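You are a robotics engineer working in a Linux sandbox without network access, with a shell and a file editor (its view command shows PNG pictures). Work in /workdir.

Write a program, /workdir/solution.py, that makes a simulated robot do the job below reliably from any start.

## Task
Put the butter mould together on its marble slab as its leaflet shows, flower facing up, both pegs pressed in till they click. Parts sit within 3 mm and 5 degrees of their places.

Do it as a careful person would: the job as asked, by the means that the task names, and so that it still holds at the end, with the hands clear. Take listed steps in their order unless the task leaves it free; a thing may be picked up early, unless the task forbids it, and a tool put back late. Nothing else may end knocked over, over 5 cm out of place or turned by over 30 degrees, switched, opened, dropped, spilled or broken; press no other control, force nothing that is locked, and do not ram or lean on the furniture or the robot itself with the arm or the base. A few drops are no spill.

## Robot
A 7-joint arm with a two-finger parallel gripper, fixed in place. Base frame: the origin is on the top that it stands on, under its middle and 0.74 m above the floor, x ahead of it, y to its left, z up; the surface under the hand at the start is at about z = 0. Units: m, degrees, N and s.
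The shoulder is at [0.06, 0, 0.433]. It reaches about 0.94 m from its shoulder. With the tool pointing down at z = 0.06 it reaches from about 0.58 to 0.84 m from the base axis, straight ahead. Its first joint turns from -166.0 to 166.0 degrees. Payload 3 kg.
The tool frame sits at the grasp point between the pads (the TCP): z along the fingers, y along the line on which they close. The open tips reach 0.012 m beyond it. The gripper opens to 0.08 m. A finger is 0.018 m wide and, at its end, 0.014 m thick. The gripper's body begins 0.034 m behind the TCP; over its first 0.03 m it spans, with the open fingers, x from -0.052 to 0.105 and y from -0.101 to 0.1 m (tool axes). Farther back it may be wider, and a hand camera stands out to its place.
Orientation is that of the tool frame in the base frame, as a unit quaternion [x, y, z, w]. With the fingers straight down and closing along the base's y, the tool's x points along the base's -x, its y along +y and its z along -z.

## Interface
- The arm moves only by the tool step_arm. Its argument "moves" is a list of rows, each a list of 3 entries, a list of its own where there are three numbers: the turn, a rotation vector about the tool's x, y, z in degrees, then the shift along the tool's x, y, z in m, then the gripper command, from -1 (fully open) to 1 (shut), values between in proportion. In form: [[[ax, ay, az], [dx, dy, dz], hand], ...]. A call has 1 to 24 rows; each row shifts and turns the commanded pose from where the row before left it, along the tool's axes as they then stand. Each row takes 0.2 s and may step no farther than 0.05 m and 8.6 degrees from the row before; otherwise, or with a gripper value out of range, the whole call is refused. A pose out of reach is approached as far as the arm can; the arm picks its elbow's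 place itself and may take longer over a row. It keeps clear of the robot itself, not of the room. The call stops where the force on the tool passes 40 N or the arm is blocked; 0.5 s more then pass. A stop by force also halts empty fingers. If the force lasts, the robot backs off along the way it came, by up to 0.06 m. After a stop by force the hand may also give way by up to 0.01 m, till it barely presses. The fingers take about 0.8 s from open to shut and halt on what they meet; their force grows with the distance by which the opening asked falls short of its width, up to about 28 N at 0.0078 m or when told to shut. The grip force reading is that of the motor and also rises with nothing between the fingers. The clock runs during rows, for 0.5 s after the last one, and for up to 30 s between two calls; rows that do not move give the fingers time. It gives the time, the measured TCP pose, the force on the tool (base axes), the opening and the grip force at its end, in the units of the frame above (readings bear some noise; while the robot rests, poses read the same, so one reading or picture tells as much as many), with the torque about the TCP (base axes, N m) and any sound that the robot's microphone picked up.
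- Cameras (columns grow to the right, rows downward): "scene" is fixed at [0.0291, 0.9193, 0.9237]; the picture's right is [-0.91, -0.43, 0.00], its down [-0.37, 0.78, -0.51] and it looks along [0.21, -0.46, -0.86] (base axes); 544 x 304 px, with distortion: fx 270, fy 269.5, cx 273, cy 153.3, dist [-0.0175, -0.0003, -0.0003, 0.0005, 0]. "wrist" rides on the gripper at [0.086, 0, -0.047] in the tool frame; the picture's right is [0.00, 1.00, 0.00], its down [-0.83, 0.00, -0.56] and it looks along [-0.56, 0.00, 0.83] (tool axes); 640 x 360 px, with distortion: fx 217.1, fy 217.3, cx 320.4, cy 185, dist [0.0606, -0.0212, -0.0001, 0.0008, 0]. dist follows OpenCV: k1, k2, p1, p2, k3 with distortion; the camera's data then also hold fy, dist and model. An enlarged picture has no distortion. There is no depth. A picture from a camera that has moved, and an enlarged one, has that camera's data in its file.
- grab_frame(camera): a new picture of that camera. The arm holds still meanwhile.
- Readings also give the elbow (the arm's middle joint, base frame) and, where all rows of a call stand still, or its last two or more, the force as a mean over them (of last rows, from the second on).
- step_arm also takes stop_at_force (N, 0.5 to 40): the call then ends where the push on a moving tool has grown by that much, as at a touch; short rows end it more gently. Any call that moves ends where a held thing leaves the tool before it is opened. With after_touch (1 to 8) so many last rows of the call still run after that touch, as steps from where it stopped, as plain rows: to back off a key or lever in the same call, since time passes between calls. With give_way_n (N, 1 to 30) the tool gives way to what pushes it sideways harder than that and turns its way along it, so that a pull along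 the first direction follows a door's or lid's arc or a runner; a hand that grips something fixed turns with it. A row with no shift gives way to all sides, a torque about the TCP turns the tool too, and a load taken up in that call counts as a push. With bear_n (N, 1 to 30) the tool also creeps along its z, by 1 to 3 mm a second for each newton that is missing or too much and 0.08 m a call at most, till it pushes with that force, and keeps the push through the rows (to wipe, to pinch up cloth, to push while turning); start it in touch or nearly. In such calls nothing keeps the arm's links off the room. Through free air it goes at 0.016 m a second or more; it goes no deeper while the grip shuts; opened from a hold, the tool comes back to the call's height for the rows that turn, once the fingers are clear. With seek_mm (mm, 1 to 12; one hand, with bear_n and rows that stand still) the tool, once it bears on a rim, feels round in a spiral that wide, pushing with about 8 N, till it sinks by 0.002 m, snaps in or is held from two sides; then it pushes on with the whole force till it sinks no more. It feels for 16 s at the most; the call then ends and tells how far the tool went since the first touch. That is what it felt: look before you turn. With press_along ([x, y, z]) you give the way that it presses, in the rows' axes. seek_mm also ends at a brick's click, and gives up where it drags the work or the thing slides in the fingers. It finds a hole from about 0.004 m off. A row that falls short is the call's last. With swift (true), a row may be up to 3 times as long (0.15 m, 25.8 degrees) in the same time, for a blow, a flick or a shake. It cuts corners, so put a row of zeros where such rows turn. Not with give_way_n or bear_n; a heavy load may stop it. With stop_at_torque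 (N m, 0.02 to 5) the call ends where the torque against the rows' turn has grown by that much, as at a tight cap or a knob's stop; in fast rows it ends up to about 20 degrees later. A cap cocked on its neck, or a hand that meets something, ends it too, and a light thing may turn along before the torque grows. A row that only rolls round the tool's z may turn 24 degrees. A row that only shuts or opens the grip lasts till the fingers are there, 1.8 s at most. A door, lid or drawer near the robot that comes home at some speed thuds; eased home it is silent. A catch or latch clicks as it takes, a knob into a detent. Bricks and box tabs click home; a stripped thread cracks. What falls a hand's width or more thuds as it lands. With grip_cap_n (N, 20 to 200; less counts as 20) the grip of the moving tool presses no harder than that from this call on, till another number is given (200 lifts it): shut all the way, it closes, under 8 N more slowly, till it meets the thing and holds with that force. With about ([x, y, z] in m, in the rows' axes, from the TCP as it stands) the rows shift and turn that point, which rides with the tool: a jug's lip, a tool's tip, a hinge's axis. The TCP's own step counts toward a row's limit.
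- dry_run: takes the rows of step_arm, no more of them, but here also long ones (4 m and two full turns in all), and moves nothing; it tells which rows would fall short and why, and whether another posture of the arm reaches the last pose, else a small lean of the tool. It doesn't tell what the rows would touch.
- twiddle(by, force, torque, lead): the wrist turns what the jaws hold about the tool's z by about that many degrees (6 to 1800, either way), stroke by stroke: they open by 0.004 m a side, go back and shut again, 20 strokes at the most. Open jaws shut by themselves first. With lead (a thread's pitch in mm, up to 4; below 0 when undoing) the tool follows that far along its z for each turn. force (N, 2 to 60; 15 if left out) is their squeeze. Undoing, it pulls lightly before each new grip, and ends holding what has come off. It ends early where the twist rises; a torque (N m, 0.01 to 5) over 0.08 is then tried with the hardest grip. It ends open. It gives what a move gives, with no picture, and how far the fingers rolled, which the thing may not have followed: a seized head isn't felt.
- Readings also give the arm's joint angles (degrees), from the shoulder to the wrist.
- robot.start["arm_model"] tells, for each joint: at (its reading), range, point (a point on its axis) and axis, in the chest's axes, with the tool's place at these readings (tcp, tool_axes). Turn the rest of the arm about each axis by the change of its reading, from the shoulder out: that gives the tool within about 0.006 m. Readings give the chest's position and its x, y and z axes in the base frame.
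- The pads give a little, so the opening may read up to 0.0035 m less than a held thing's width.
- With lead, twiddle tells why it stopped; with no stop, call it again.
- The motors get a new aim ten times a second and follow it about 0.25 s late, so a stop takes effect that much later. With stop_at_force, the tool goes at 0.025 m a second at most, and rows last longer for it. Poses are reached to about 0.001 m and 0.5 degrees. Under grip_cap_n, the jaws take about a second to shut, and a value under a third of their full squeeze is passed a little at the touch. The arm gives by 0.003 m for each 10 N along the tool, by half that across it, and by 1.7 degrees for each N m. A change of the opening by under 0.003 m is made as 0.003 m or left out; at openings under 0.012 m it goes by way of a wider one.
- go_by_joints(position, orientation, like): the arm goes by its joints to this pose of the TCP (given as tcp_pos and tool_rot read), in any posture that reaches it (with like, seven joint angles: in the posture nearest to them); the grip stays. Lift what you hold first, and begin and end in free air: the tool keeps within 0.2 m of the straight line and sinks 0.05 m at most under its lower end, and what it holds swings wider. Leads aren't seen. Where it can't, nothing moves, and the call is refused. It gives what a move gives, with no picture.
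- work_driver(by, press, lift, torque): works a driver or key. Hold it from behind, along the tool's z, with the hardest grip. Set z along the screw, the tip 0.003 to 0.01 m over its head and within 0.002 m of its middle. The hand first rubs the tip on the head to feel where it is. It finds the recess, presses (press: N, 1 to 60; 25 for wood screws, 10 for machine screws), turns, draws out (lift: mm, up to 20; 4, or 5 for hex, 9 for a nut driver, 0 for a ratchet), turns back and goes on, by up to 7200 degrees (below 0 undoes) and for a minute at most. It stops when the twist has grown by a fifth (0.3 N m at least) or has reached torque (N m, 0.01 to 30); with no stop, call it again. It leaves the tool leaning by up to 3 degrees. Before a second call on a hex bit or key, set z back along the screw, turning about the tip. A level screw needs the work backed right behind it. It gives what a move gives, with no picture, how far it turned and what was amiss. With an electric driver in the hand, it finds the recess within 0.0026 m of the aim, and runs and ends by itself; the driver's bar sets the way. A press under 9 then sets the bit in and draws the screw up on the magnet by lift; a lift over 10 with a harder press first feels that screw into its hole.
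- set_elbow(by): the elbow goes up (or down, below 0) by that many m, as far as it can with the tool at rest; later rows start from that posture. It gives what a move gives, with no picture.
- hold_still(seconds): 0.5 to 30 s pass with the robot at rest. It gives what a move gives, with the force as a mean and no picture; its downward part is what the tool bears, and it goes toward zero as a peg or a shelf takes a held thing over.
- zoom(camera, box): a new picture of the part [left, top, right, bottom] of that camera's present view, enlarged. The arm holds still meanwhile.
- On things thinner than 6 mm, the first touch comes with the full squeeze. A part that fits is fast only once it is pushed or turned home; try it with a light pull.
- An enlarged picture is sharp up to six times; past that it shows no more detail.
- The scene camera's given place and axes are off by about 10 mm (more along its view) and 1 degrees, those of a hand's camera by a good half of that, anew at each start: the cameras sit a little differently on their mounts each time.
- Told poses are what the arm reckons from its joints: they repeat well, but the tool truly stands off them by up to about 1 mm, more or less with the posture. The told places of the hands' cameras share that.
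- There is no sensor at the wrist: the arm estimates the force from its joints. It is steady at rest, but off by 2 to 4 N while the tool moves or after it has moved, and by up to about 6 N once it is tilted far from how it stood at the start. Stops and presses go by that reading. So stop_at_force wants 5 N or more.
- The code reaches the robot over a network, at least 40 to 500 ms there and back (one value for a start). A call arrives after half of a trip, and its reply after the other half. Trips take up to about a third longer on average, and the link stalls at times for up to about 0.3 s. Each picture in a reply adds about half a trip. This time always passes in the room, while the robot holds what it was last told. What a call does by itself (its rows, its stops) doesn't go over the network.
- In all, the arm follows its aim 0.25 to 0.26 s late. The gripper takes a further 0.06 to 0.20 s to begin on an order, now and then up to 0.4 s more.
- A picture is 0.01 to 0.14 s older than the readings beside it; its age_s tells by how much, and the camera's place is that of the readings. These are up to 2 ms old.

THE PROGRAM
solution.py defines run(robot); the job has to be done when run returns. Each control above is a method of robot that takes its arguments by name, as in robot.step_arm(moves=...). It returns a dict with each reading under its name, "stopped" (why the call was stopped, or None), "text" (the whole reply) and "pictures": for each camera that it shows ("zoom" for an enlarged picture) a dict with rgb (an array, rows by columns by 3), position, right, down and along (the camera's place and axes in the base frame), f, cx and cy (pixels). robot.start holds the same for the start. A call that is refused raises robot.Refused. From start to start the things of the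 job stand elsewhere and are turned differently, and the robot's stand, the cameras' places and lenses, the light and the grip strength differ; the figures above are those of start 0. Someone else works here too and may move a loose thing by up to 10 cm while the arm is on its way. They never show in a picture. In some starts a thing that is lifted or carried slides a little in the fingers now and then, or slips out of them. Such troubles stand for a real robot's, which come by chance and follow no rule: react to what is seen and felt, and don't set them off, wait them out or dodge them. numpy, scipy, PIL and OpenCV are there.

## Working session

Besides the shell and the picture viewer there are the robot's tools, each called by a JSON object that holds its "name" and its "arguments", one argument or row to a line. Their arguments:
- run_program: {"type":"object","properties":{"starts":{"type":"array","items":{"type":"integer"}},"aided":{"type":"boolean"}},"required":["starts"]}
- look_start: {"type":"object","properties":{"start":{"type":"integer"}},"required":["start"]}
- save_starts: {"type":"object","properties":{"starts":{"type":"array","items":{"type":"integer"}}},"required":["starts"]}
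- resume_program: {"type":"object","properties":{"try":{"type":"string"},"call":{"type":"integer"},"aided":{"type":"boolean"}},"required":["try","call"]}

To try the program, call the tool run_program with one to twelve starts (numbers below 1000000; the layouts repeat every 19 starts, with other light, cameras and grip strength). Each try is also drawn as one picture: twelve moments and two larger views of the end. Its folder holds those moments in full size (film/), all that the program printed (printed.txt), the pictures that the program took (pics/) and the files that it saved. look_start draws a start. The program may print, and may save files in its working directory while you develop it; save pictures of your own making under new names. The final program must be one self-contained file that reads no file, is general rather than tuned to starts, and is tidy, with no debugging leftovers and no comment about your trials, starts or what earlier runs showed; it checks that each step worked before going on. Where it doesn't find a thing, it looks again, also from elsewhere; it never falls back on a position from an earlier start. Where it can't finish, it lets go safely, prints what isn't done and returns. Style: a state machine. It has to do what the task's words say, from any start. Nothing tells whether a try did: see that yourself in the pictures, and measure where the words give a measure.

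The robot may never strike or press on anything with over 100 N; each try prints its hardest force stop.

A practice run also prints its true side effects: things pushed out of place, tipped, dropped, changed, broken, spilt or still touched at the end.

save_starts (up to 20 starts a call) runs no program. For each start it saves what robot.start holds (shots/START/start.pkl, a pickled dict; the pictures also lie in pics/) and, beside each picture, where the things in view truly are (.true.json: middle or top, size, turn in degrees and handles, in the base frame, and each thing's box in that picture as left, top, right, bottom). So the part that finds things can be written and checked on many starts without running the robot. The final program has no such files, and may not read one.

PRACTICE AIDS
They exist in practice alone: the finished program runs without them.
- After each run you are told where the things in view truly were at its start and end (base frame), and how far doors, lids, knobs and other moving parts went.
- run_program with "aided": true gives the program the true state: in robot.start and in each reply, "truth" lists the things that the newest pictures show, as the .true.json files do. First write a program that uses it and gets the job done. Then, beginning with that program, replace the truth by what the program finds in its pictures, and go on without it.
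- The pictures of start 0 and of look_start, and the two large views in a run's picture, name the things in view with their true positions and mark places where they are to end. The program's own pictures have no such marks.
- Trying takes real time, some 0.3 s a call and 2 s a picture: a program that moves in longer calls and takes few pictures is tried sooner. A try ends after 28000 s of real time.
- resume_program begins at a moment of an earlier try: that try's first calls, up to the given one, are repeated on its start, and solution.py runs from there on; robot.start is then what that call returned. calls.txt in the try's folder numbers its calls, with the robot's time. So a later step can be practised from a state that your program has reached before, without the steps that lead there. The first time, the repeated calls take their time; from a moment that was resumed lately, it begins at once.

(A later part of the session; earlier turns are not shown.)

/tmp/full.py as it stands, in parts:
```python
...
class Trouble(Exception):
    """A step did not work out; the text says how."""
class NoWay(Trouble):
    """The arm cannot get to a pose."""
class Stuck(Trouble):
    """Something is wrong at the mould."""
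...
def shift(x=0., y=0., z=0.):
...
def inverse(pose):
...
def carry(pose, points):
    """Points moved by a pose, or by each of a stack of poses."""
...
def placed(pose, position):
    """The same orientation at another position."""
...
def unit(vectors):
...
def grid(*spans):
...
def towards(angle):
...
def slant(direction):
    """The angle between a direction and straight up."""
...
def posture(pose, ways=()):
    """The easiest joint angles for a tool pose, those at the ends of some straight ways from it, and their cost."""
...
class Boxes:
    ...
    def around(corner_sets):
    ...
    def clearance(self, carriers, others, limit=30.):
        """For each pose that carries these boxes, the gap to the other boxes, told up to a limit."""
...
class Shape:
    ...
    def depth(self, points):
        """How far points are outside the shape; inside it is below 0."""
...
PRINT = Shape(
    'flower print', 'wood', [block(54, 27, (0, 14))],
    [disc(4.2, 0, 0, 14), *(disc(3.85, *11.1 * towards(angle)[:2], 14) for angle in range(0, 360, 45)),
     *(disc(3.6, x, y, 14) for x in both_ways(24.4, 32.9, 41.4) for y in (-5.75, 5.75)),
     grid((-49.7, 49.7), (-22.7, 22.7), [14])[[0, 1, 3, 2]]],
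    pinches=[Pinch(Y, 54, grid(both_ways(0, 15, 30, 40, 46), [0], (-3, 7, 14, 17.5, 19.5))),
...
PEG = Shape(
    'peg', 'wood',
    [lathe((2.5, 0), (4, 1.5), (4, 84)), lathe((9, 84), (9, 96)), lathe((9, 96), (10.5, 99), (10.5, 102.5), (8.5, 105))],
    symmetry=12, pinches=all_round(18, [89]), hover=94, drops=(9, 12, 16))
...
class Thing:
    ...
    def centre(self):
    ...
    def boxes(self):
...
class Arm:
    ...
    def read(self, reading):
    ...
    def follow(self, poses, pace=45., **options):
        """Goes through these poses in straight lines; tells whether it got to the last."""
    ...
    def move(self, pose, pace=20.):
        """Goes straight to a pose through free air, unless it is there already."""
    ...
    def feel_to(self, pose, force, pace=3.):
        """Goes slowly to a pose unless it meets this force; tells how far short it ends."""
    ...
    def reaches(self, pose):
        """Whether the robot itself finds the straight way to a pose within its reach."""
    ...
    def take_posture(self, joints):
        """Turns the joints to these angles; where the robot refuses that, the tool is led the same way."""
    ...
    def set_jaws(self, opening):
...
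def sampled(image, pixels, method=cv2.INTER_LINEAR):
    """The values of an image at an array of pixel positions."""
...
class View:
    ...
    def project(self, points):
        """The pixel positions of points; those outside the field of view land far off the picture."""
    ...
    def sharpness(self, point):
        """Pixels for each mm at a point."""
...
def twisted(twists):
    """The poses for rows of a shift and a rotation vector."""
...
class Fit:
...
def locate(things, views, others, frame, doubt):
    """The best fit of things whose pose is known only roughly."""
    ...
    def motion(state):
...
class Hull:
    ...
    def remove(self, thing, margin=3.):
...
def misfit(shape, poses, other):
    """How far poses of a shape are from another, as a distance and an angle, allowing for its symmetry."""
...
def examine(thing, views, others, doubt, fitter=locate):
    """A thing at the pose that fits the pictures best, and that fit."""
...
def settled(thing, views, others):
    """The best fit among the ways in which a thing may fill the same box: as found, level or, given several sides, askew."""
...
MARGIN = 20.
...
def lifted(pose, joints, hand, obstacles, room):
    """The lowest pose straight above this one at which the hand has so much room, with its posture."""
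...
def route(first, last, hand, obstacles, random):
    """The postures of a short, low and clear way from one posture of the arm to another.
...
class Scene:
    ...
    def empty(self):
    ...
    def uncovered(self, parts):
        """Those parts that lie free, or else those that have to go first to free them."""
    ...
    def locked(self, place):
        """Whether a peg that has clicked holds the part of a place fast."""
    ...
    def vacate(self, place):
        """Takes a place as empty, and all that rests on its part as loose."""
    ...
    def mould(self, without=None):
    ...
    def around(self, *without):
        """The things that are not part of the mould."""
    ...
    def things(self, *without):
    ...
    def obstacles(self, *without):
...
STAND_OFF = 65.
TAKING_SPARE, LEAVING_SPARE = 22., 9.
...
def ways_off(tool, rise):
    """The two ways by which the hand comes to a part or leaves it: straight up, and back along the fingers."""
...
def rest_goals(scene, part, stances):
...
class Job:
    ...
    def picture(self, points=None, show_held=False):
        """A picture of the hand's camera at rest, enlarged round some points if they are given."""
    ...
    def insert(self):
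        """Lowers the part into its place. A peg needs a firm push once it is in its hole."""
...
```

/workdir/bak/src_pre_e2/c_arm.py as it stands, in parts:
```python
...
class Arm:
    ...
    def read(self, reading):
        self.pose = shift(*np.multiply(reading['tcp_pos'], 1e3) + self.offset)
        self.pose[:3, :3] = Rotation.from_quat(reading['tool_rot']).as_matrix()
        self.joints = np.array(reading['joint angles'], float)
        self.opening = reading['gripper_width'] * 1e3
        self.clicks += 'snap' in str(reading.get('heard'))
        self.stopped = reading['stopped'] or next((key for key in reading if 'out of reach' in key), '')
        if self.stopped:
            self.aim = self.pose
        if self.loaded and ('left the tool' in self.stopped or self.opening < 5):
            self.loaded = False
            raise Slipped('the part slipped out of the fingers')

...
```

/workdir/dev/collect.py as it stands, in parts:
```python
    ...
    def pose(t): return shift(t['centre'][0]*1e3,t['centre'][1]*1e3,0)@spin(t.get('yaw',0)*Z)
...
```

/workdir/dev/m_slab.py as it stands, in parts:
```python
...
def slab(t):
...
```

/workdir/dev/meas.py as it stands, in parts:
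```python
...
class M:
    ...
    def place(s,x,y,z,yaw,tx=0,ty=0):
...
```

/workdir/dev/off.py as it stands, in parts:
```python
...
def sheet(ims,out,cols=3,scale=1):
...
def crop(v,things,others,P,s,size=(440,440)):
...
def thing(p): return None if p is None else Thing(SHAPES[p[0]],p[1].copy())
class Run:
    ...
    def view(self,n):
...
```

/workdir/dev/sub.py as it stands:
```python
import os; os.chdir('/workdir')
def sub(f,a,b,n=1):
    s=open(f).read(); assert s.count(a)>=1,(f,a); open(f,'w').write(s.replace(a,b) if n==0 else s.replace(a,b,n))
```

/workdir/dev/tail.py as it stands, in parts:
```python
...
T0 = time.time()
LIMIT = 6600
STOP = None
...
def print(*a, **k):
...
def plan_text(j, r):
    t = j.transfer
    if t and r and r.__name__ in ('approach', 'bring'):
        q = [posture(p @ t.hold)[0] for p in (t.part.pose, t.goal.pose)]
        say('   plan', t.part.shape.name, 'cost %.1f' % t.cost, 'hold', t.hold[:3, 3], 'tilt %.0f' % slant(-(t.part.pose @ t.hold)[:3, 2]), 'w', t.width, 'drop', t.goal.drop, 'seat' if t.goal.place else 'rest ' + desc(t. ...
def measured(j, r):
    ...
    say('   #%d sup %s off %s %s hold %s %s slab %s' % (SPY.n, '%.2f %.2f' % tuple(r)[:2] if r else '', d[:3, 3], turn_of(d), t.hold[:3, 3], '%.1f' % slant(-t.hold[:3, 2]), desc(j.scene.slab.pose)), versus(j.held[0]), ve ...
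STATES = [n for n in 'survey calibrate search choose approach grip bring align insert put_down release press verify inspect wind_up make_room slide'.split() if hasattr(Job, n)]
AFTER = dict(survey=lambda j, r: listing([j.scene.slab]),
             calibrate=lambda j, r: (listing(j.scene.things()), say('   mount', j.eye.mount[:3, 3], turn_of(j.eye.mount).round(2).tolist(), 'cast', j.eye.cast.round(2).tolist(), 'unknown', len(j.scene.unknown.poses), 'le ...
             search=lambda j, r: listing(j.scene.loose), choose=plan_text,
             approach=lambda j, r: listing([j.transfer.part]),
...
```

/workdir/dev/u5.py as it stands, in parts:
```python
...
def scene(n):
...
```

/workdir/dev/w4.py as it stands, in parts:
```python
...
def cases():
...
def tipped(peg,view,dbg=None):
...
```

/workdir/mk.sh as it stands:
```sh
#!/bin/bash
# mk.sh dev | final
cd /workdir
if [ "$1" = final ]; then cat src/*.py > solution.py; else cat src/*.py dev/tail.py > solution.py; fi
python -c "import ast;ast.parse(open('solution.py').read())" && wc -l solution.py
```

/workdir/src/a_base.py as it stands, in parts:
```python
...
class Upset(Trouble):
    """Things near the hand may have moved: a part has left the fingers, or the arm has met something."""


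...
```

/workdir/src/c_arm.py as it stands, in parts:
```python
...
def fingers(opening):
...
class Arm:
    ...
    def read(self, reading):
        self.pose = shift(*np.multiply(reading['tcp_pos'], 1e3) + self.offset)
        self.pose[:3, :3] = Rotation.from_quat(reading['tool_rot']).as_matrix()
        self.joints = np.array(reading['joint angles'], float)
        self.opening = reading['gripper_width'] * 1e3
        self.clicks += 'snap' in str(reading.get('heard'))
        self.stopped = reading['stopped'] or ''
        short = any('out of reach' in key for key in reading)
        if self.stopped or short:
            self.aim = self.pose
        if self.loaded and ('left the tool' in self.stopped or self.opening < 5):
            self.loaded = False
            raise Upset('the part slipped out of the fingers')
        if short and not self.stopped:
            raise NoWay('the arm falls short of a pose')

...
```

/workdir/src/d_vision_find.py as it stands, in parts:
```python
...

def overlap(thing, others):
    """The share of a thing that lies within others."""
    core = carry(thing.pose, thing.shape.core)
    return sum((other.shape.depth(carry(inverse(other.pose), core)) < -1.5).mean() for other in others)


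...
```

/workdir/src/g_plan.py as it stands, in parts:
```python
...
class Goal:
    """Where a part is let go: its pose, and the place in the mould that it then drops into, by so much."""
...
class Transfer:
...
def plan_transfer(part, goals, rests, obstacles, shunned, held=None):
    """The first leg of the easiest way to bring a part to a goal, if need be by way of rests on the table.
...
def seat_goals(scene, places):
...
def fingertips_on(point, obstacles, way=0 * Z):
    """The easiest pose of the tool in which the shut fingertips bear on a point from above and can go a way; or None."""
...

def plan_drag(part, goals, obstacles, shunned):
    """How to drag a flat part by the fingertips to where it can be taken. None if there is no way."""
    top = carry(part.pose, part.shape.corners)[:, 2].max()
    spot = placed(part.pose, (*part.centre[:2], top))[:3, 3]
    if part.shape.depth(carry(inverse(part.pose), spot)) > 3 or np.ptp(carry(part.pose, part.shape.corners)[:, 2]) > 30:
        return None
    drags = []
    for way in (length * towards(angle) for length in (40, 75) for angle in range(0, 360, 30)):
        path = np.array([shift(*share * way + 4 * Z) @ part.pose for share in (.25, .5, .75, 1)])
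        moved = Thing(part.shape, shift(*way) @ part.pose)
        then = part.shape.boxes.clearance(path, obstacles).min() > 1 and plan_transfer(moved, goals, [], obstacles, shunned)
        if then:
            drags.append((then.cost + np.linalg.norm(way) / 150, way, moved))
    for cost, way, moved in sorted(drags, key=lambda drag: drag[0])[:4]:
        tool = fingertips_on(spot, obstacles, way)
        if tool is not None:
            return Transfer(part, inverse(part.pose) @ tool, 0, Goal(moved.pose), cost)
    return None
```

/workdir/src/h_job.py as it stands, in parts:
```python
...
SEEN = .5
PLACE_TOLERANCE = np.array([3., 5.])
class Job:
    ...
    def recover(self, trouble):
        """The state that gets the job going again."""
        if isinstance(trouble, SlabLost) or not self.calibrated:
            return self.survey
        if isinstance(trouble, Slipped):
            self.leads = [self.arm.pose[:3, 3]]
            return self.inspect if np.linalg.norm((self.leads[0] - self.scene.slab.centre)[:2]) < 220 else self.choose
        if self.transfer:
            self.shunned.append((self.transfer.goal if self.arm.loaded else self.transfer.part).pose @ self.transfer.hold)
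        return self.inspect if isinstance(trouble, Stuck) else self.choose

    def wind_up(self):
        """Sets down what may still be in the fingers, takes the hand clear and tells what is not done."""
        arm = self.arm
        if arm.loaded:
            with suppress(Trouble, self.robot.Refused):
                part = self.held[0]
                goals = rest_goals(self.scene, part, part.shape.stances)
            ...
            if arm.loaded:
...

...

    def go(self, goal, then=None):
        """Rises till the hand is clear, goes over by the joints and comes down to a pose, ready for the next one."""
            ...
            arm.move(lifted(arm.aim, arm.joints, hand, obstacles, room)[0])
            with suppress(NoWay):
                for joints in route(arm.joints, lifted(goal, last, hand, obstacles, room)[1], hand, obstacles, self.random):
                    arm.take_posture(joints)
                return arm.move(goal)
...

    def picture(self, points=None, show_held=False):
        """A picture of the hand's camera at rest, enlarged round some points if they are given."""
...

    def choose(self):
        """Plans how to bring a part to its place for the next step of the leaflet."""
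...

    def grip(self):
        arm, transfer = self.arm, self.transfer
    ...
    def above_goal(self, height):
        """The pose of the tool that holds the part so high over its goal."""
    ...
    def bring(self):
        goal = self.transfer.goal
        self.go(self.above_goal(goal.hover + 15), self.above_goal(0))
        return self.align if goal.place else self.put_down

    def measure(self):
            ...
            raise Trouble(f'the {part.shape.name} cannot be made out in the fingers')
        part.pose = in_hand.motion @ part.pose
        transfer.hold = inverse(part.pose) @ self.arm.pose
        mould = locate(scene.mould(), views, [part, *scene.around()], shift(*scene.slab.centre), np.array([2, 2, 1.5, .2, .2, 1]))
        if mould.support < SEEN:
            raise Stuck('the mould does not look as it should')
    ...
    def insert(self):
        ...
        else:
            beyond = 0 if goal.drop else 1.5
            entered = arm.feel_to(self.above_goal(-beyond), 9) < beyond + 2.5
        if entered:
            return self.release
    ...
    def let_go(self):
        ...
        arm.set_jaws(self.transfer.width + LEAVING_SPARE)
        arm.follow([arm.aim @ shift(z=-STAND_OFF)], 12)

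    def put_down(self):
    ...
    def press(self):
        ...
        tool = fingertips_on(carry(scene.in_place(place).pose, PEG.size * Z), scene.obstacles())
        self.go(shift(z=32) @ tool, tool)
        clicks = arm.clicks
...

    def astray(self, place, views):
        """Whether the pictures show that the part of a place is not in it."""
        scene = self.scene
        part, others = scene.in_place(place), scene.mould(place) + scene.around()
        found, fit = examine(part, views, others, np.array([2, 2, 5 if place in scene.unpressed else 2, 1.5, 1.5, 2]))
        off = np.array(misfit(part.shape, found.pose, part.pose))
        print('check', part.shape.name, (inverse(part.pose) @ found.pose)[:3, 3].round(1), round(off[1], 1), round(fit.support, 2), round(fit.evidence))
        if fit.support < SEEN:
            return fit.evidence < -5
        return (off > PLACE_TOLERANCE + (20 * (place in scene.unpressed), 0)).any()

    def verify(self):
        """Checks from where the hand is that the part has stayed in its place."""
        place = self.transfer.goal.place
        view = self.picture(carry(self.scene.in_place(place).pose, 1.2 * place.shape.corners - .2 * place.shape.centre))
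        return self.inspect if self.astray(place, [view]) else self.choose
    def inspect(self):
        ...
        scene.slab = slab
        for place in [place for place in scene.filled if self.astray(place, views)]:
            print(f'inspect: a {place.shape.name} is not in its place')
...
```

```bash
cd /workdir; cat > /tmp/e4.py <<'E'
import sys; sys.path.insert(0,'/workdir/dev')
from sub import sub
def cut(f,a,b,new):
    s=open(f).read(); i=s.index(a); j=s.index(b,i) if b else len(s); open(f,'w').write(s[:i]+new+s[j:])
G='src/g_plan.py'
cut(G,"def plan_drag",None,'''def plan_drag(part, goals, obstacles, shunned):
    """How to drag a part that lies flat, by the fingertips, to where it can be taken. None if there is no way."""
    heights = carry(part.pose, part.shape.corners)[:, 2]
    spots = [placed(part.pose, (*(part.centre + along * part.pose[:3, 0])[:2], heights.max()))[:3, 3]
             for along in part.shape.size[0] * np.array([0, .2, -.2, .35, -.35])]
    spots = [spot for spot in spots if part.shape.depth(carry(inverse(part.pose), spot)) < 2 and np.ptp(heights) < 30]
    drags = []
    for way in (length * towards(angle) for length in (40, 60, 85) for angle in range(0, 360, 20) if spots):
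        path = np.array([shift(*share * way + 4 * Z) @ part.pose for share in (.25, .5, .75, 1)])
        moved = Thing(part.shape, shift(*way) @ part.pose)
        then = part.shape.boxes.clearance(path, obstacles).min() > 1 and plan_transfer(moved, goals, [], obstacles, shunned)
        if then:
            drags.append((then.cost + np.linalg.norm(way) / 150, way, moved))
    for (cost, way, moved), spot in itertools.product(sorted(drags, key=lambda drag: drag[0])[:4], spots):
        tool = fingertips_on(spot, obstacles, way)
        if tool is not None:
            return Transfer(part, inverse(part.pose) @ tool, 0, Goal(moved.pose), cost)
    return None
''')
sub(G,"placed(part.pose, (*(part.centre + along * part.pose[:3, 0])[:2], heights.max()))[:3, 3]","np.append((part.centre + along * part.pose[:3, 0])[:2], heights.max())")
E
python /tmp/e4.py; cat > dev/w6.py <<'E'
from u5 import *
sc=scene(1)
p=[t for t in sc.loose if t.shape is PRINT][0]
N=sorted((o for o in sc.loose if o is not p),key=lambda o:np.linalg.norm(o.centre-p.centre))
for k in range(4):
    t0=time.time();g=seat_goals(sc,sc.next_places);ob=sc.obstacles(p,*N[:k])
    a=plan_transfer(p,g,[],ob,[]);d=plan_drag(p,g,ob,[])
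    print(k,N[k-1].shape.name,a and a.cost,d and (d.cost,(d.goal.pose-p.pose)[:3,3],(p.pose@d.hold)[:3,3],slant(-(p.pose@d.hold)[:3,2]),posture(p.pose@d.hold)),time.time()-t0)
E
python dev/w6.py | tail -31
```

```text
0 short board None None 1.3876910209655762
1 plunger None (np.float64(5.795015061501353), array([79.87, 29.07,  0.  ]), array([197.27, -43.94,  36.89]), 29.999999999999993, (array([[ -30.2 ,   35.58,   -0.35,  165.7 ,  -44.1 ,   10.8 , -150.  ]]), np.float64(0.18955166061829543))) 3.5407047271728516
2 yoke None (np.float64(5.795015061501353), array([79.87, 29.07,  0.  ]), array([197.27, -43.94,  36.89]), 29.999999999999993, (array([[ -30.2 ,   35.58,   -0.35,  165.7 ,  -44.1 ,   10.8 , -150.  ]]), np.float64(0.18955166061829543))) 6.299645662307739
3 yoke None (np.float64(5.795015061501353), array([79.87, 29.07,  0.  ]), array([197.27, -43.94,  36.89]), 29.999999999999993, (array([[ -30.2 ,   35.58,   -0.35,  165.7 ,  -44.1 ,   10.8 , -150.  ]]), np.float64(0.18955166061829543))) 7.771550178527832
```

```bash
cd /workdir; cat > /tmp/e5.py <<'E'
import sys; sys.path.insert(0,'/workdir/dev')
from sub import sub
F='src/d_vision_find.py'
sub(F,'''def overlap(thing, others):''','''def leaned(peg, view):
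    """A held peg, leaned between the pads so that its tip lies where the shaft's colour ends in a picture."""
    scale, (top, tip) = view.sharpness(peg.pose[:3, 3]), view.project(carry(peg.pose, [55 * Z, 0 * Z]))
    along = unit(tip - top)
    steps = np.arange(0, np.linalg.norm(tip - top) + 25 * scale, .25)
    colours = sampled(view.image, top + steps[:, None, None] * along + grid((-scale, 0, scale)) * along[::-1] * (-1, 1)).mean(1)
    light = np.log(colours + 12)
    change = light[20:] - light[:-20]
    brighter = change.mean(1)
    strength = np.linalg.norm(change - brighter[:, None], axis=1) + .12 * np.abs(brighter)
    first = np.argmax((strength[:-2] > min(.12, .6 * strength.max())) & (strength[:-2] >= strength[2:]))
    leans = view.tool @ twisted(np.arange(-20, 20, .05)[:, None] * np.eye(6)[4]) @ inverse(view.tool) @ peg.pose
    ends = ((view.project(carry(leans, PEG.corners[PEG.corners[:, 2] < 2])) - top) @ along).max(1)
    return Thing(PEG, leans[np.abs(ends - steps[first + 11]).argmin()])


def overlap(thing, others):''')
E
python /tmp/e5.py; cat > dev/w7.py <<'E'
from w4 import *
last=None;ims=[]
for name,R,a,b in cases():
    sc=R.scene(b,False);V=[R.view(a),R.view(b)];p=R.pics[b]['pic'];part=thing(p['held'][0]);tool=V[1].tool
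    part.pose=tool@inverse(p['tool'])@part.pose
    f=locate([part],V,sc.things(),tool,np.array((3,1,3,.7,4,.7)));t=Thing(PEG,f.motion@part.pose)
    u=leaned(t,V[1]);o=tipped(t,V[1]);H=lambda u:(inverse(tool)@u.pose)[0,3]
    if last is None or last[0]!=name or b-last[1]>25: print('\n'+name[4:],end=': ')
    last=(name,b);print('%.1f>%.1f(%.1f)'%(H(t),H(u),H(o)),end=' ')
    ims.append(crop(V[1],[u],[],u.pose[:3,3],4,(110,130)))
sheet(ims,'/tmp/a.png',14)
E
cd dev; python w7.py
```

```text
start0: -0.5>-0.8(-0.6) -0.7>-0.9(-0.9) -0.1>-0.1(0.5) -2.7>0.4(0.2) 0.0>0.3(0.1) -0.0>-0.1(-0.2) 
start11: -0.0>2.3(2.1) -0.1>0.1(-0.1) -1.4>-1.4(-0.9) -1.4>-1.0(-1.3) 
start15: -1.3>-1.3(-0.9) -1.1>-0.9(-1.2) -0.9>-1.5(1.6) -1.1>-1.6(1.5) -1.1>-1.6(1.4) -1.1>-1.6(1.4) -1.1>-1.6(1.5) -1.3>-1.5(-1.2) -1.4>-1.9(-1.4) -1.5>-2.2(-1.4) -1.5>-2.1(-1.4) -1.5>-2.1(-1.4) -1.2>-1.7(-1.1) -0.5>-1.1(-0.3) 
start16: 0.0>0.2(-0.0) 5.4>0.7(0.0) 4.3>0.1(0.2) 0.1>0.0(0.1) 5.9>-1.5(-0.2) 5.4>0.1(-0.2) 0.2>0.2(0.4) 5.4>-1.3(-0.1) 6.3>0.3(-0.0) -0.0>-0.6(0.1) -0.2>-0.4(-0.3) -11.4>-11.9(-11.6) -11.5>-11.9(-11.9) 
start18: 19.4>19.8(19.5) 19.3>19.2(19.3) 
start18: -4.3>-4.2(-4.4) -4.7>-4.6(-4.9) -4.7>-4.8(-4.9) 1.1>-4.4(-4.5) 0.3>-4.3(-4.6) -1.5>-4.7(-4.5) 0.4>-4.4(-4.4) 0.2>-4.5(-4.4) 0.2>-4.5(-4.3) 0.2>-4.5(-4.3) 0.9>-4.8(-3.1) -0.8>-4.3(-4.5) 
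start2: -1.2>-2.7(1.5) -1.1>-0.7(-0.9) -1.2>-1.7(0.3) -0.8>-0.8(-0.8) 
start3: -0.6>-0.7(-0.7) -0.8>-2.2(-0.8) -30.1>-30.5(-29.1) -30.1>-31.3(-30.2) 
start4: 0.1>-0.2(-0.3) -0.1>-0.1(-0.2) -25.3>-25.6(-23.9) -25.4>-26.8(-25.6) 
start8: 2.5>-0.8(2.0) -0.5>-0.4(-0.4) -0.4>-0.2(-0.6) 0.5>0.2(0.9) 0.0>0.0(-0.2) 
```

```bash
cd /workdir/dev; cat > w8.py <<'E'
from w4 import *
ims=[];k=0
for name,R,a,b in cases():
    k+=1
    if k not in (3,4,7,9,13,26,29,32,52,54,57,59,64,65): continue
    sc=R.scene(b,False);V=[R.view(a),R.view(b)];p=R.pics[b]['pic'];part=thing(p['held'][0]);tool=V[1].tool
    part.pose=tool@inverse(p['tool'])@part.pose
    f=locate([part],V,sc.things(),tool,np.array((3,1,3,.7,4,.7)));t=Thing(PEG,f.motion@part.pose)
    u=leaned(t,V[1]);H=lambda u:(inverse(tool)@u.pose)[0,3]
    print(k,name,'%.1f %.1f'%(H(t),H(u)),'%.1f'%V[1].sharpness(u.pose[:3,3]))
    ims.append(crop(V[1],[u],[],u.pose[:3,3],5,(200,240)))
sheet(ims,'/tmp/a.png',7)
E
python w8.py
```

```text
3 024_start0 -0.1 -0.1 2.1
4 024_start0 -2.7 0.4 2.2
7 024_start11 -0.0 2.3 2.0
9 024_start11 -1.4 -1.4 2.0
13 024_start15 -0.9 -1.5 2.0
26 024_start16 5.4 0.7 2.1
29 024_start16 5.9 -1.5 2.1
32 024_start16 5.4 -1.3 2.1
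52 024_start2 -1.2 -2.7 2.0
54 024_start2 -1.2 -1.7 2.0
57 024_start3 -0.8 -2.2 2.1
59 024_start3 -30.1 -31.3 2.5
64 024_start8 2.5 -0.8 2.1
65 024_start8 -0.5 -0.4 2.1
```

View /tmp/a.png

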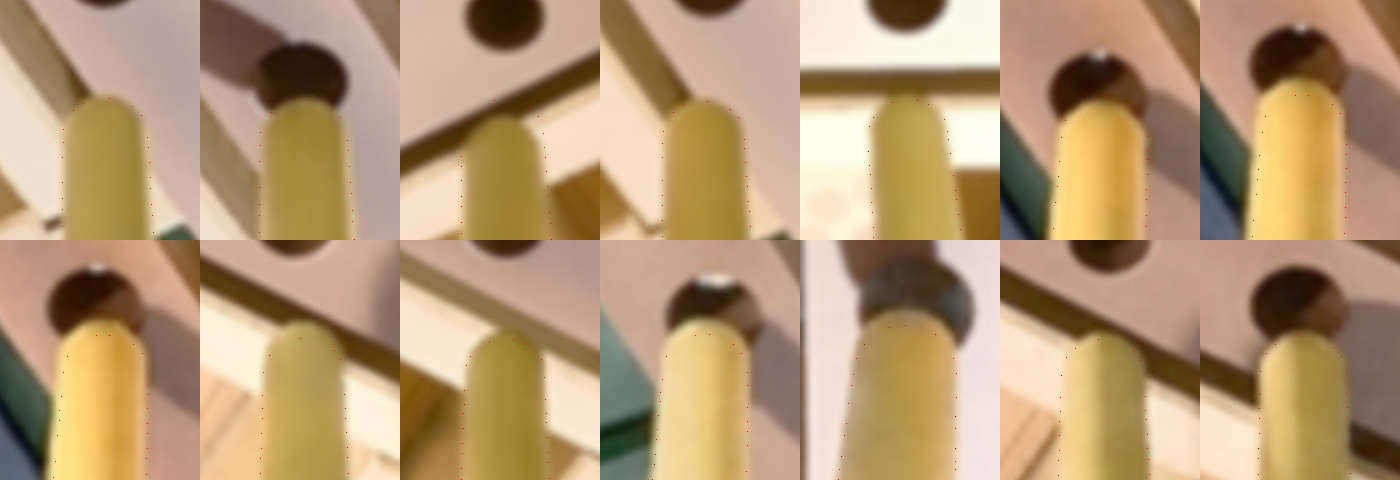

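```bash
cd /workdir; cat > /tmp/e6.py <<'E'
import sys; sys.path.insert(0,'/workdir/dev')
from sub import sub
def cut(f,a,b,new):
    s=open(f).read(); i=s.index(a); j=s.index(b,i) if b else len(s); open(f,'w').write(s[:i]+new+s[j:])
H='src/h_job.py'
cut(H,"        if isinstance(trouble, Slipped):","    def wind_up",'''        if self.transfer and not (isinstance(trouble, Upset) and not self.arm.loaded):
            self.shunned.append((self.transfer.goal if self.arm.loaded else self.transfer.part).pose @ self.transfer.hold)
        if isinstance(trouble, Upset):
            self.leads = [self.arm.pose[:3, 3]]
            at_mould = self.scene.filled and np.linalg.norm((self.leads[0] - self.scene.slab.centre)[:2]) < 180
            return self.inspect if at_mould else self.choose
        return self.inspect if isinstance(trouble, Stuck) else self.choose

''')
cut(H,"    def go(self","    def picture",'''    def go(self, tool, *ways):
        """Rises till the hand is clear, goes over by the joints and comes down to the end of the first way from a pose.

        The arm then stands so that it can go straight to that pose, and on by any of the ways.
        """
        arm, hand, obstacles = self.arm, self.hand, self.scene.obstacles()
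        stations, cost = posture(tool, ways)
        if np.isinf(cost):
            raise NoWay('a pose is out of reach')
        goal, last = (shift(*ways[0]) @ tool, stations[1]) if ways else (tool, stations[0])
        for room in (MARGIN, MARGIN, 2 * MARGIN, 3 * MARGIN):
            with suppress(NoWay):
                arm.move(lifted(arm.aim, arm.joints, hand, obstacles, room)[0])
            with suppress(NoWay):
                for joints in route(arm.joints, lifted(goal, last, hand, obstacles, room)[1], hand, obstacles, self.random):
                    arm.take_posture(joints)
                return arm.move(goal)
        raise NoWay('there is no clear way for the arm')

''')
cut(H,"    def choose(self):","    def grip(self):",'''    def candidates(self):
        """The parts of which one has to be moved next: what lies on the slab, else those of the present step."""
        scene = self.scene
        return self.held or scene.uncovered(scene.litter or [part for part in scene.loose if part.shape is scene.empty[0].shape])

    def goals_for(self, part):
        """A part goes to the mould if it is its turn and nothing lies in the way there; else it is put aside."""
        scene = self.scene
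        if part.shape is scene.empty[0].shape and all(other is part for other in scene.litter):
            return seat_goals(scene, scene.next_places)
        return rest_goals(scene, part, part.shape.stances)

    def plan(self, parts, aside=()):
        """The easiest transfer of one of these parts, as if some others were not there. None if there is no way."""
        scene, plans, held = self.scene, [], self.transfer if self.arm.loaded else None
        for regrip, part in itertools.product((False, True), parts):
            goals = self.goals_for(part)
            if goals and not (regrip and (not goals[0].place or any(plan.cost < 8 for plan in plans))):
                rests = rest_goals(scene, part, part.shape.stances if regrip else [])
                plans += filter(None, [plan_transfer(part, goals, rests, scene.obstacles(part, *aside), self.shunned, held)])
        return min(plans, key=lambda plan: plan.cost, default=None)

    def choose(self):
        """Plans how to bring a part to its place for the next step of the leaflet."""
        scene, loaded = self.scene, self.arm.loaded
        if scene.unpressed and not loaded:
            return self.press
        if not scene.empty:
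            return self.inspect
        if not loaded and (self.leads or not self.candidates()):
            return self.search
        transfer, self.tries = self.plan(self.candidates()), 0
        if not transfer and not loaded:
            return self.make_room
        if not transfer:
            self.setbacks += 4
            raise NoWay(f'there is no way to bring the {self.transfer.part.shape.name} to its place')
        self.transfer = transfer
        return self.bring if loaded else self.approach

    def make_room(self):
        """For a part that cannot be taken, plans to put a neighbour aside or to drag the part to a better place."""
        scene, parts = self.scene, self.candidates()
        self.setbacks += 1
        for count, part in itertools.product(range(4), parts):
            aside = sorted(scene.loose, key=lambda other: np.linalg.norm(other.centre - part.centre))[1:1 + count]
            drag = plan_drag(part, self.goals_for(part), scene.obstacles(part, *aside), self.shunned)
            if drag and not aside:
                self.transfer = drag
                return self.approach
            if aside and (drag or self.plan([part], aside)):
                self.transfer = self.plan(aside[-1:]) or self.plan(aside)
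                if self.transfer:
                    return self.approach
        self.setbacks += 3
        self.leads, self.transfer = [part.centre for part in parts], None
        raise NoWay(f'there is no way to take the {parts[0].shape.name}')

    def approach(self):
        """Goes up to the part and checks that it still stands as it did."""
        scene, transfer, part = self.scene, self.transfer, self.transfer.part
        tool = part.pose @ transfer.hold
        self.arm.set_jaws(transfer.width + TAKING_SPARE)
        if transfer.width:
            self.go(tool, *ways_off(tool, 50)[::-1])
        else:
            self.go(tool, 40 * Z, (transfer.goal.pose - part.pose)[:3, 3])
        views = [self.picture(carry(part.pose, 1.2 * part.shape.corners - .2 * part.shape.centre))]
        found, fit = examine(part, views, scene.things(part), np.array([4, 4, 1, 1, 1, 3]))
        found = settled(found, views, scene.things(part))
        if fit.support < SEEN or max(misfit(part.shape, found.pose, part.pose)) > 6:
            scene.loose.remove(part)
            self.leads.insert(0, part.centre)
            raise Trouble(f'the {part.shape.name} is not where it was')
        part.pose = found.pose
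        return self.grip if transfer.width else self.drag

    def drag(self):
        """Bears on the part with the shut fingertips and draws it along."""
        arm, transfer, part = self.arm, self.transfer, self.transfer.part
        tool = part.pose @ transfer.hold
        self.leads = [transfer.goal.pose[:3, 3]]
        arm.set_jaws(0)
        arm.move(shift(z=15) @ tool)
        arm.feel_to(shift(z=-5) @ tool, 6, 2)
        arm.aim = arm.pose
        arm.follow([shift(*(transfer.goal.pose - part.pose)[:2, 3]) @ arm.aim], 5, bear_n=9, press_along=(-arm.aim[2, :3]).tolist())
        arm.move(shift(z=40) @ arm.pose)
        return self.search

''')
sub(H,'''        self.go(self.above_goal(goal.hover + 15), self.above_goal(0))
''','''        self.go(self.above_goal(0), *ways_off(self.above_goal(0), goal.hover + 15))
        if not self.arm.reaches(self.above_goal(0)):
            raise NoWay(f'the place for the {self.transfer.part.shape.name} is out of reach')
''')
sub(H,'''        part.pose = in_hand.motion @ part.pose
''','''        part.pose = in_hand.motion @ part.pose
        if part.shape is PEG:
            part = leaned(part, self.picture(part.pose[None, :3, 3], True))
''')
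cut(H,"            beyond = 0 if goal.drop else 1.5","        if entered:",'''            beyond, slack = (0, 1) if goal.drop else (1.5, 4)
            end = self.above_goal(-beyond)
            entered = arm.feel_to(end, 9) < slack or not arm.stopped
            if not entered:
                arm.aim = arm.pose
                entered = arm.feel_to(shift(z=end[2, 3] - arm.pose[2, 3]) @ arm.pose, 9) < slack or not arm.stopped
''')
sub(H,'''        arm.follow([arm.aim @ shift(z=-STAND_OFF)], 12)
''','''        with suppress(NoWay):
            arm.follow([arm.aim @ shift(z=-STAND_OFF)], 12)
''')
cut(H,"        self.go(shift(z=32) @ tool, tool)","    # ---",'''        if tool is None:
            self.setbacks += 4
            raise Stuck('the fingertips cannot get to the peg')
        self.go(tool, 32 * Z)
        clicks = arm.clicks
        for aside in (0 * X, *(1.5 * towards(angle) for angle in (0, 180, 90, 270))):
            arm.feel_to(shift(*aside - 15 * Z) @ tool, 36, 2)
            print('press', arm.clicks - clicks, (arm.pose - tool)[:3, 3])
            if arm.clicks > clicks or arm.pose[2, 3] < tool[2, 3] + 2.5:
                scene.unpressed.remove(place)
            arm.follow([shift(z=35) @ tool], 15)
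            if place not in scene.unpressed:
                return self.choose
        self.setbacks += 3
        raise Stuck('the peg does not click')

''')
cut(H,"    def astray(self","    def verify",'''    def astray(self, place, views):
        """The part of a place as the pictures show it, if they show that it is not in that place."""
        scene, raised = self.scene, place in self.scene.unpressed
        part, others = scene.in_place(place), scene.mould(place) + scene.around()
        _, in_place = examine(part, views, others, np.array([1, 1, .5, .5, .5, 1]), refine)
        found, fit = examine(part, views, others, np.array([2, 2, 5 if raised else 2, 1.5, 1.5, 2]))
        found.pose[2, 3] += max(0, part.centre[2] - found.centre[2])
        off = np.array(misfit(part.shape, found.pose, part.pose))
        print('check', part.shape.name, (inverse(part.pose) @ found.pose)[:3, 3].round(1), round(off[1], 1), round(fit.support, 2), round(fit.evidence), round(in_place.evidence))
        if fit.support < SEEN:
            return found if fit.evidence < -5 else None
        shifted = (off > PLACE_TOLERANCE + (20 * raised, 0)).any() and fit.evidence > 1.1 * in_place.evidence + 5
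        return found if shifted else None

''')
cut(H,"        for place in [place for place in scene.filled if self.astray","\n\ndef run",'''        for place in scene.filled[::-1]:
            part = None if scene.locked(place) else self.astray(place, views)
            if part:
                print(f'inspect: a {place.shape.name} is not in its place')
                self.setbacks += 2
                scene.vacate(place)
                if part.support > SEEN + .2:
                    scene.loose.append(part)
                else:
                    self.leads = [slab.centre]
                break
        return self.choose if scene.empty or scene.unpressed else None
''')
T='dev/tail.py'
sub(T,"LIMIT = 6600","LIMIT = 4500")
sub(T,"q = [posture(p @ t.hold)[0] for p in (t.part.pose, t.goal.pose)]","q = [posture(p @ t.hold, ways_off(p @ t.hold, 50))[0] for p in (t.part.pose, t.goal.pose)]")
sub(T,"None if a is None else a.round() for a in q","None if a is None else a[0].round() for a in q")
sub(T,"make_room slide","make_room drag")
sub(T,"choose=plan_text,","choose=plan_text, make_room=plan_text,")
E
python /tmp/e6.py && ./mk.sh final && python dev/lint.py; ./mk.sh dev; sed -n '/def grip/,/def measure/p' src/h_job.py
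```

```text
1976 solution.py
undefined []
unused []
odd attrs ['equations', 'neighbors', 'simplices']
long lines [944, 1035, 1143, 1280, 1941]
2102 solution.py
    def grip(self):
        arm, transfer = self.arm, self.transfer
        part, tool = transfer.part, transfer.part.pose @ transfer.hold
        arm.move(tool @ shift(z=-STAND_OFF))
        if not arm.reaches(tool):
            raise NoWay(f'the {part.shape.name} is out of reach')
        if arm.feel_to(tool, 9, 5) < 3:
            arm.set_jaws(0)
            arm.loaded = abs(arm.opening + .6 - transfer.width) < 3.5
        if not arm.loaded:
            arm.set_jaws(transfer.width + TAKING_SPARE)
            arm.move(tool @ shift(z=-STAND_OFF), 15)
            self.leads = [part.centre]
            raise Trouble(f'the fingers did not close squarely on the {part.shape.name}')
        self.scene.loose.remove(part)
        return self.bring

    # ------------------------------------------------------------------------------------ placing

    def above_goal(self, height):
        """The pose of the tool that holds the part so high over its goal."""
        return shift(z=height) @ self.transfer.goal.pose @ self.transfer.hold

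    def bring(self):
        goal = self.transfer.goal
        self.go(self.above_goal(0), *ways_off(self.above_goal(0), goal.hover + 15))
        if not self.arm.reaches(self.above_goal(0)):
            raise NoWay(f'the place for the {self.transfer.part.shape.name} is out of reach')
        return self.align if goal.place else self.put_down

    def measure(self):
```

```bash
cd /workdir; python - <<'E'
import sys; sys.path.insert(0,'/workdir/dev')
from sub import sub
sub('src/a_base.py','''    """Things near the hand may have moved: a part has left the fingers, or the arm has met something."""
''','''    """Things near the hand may have moved."""


class Slipped(Upset):
    """The part has left the fingers."""
''')
sub('src/c_arm.py',"raise Upset('the part slipped","raise Slipped('the part slipped")
sub('src/h_job.py',"not (isinstance(trouble, Upset) and not self.arm.loaded)","not isinstance(trouble, Slipped)")
E
./mk.sh dev; cp -r src bak/src_025
```

```text
2106 solution.py
```

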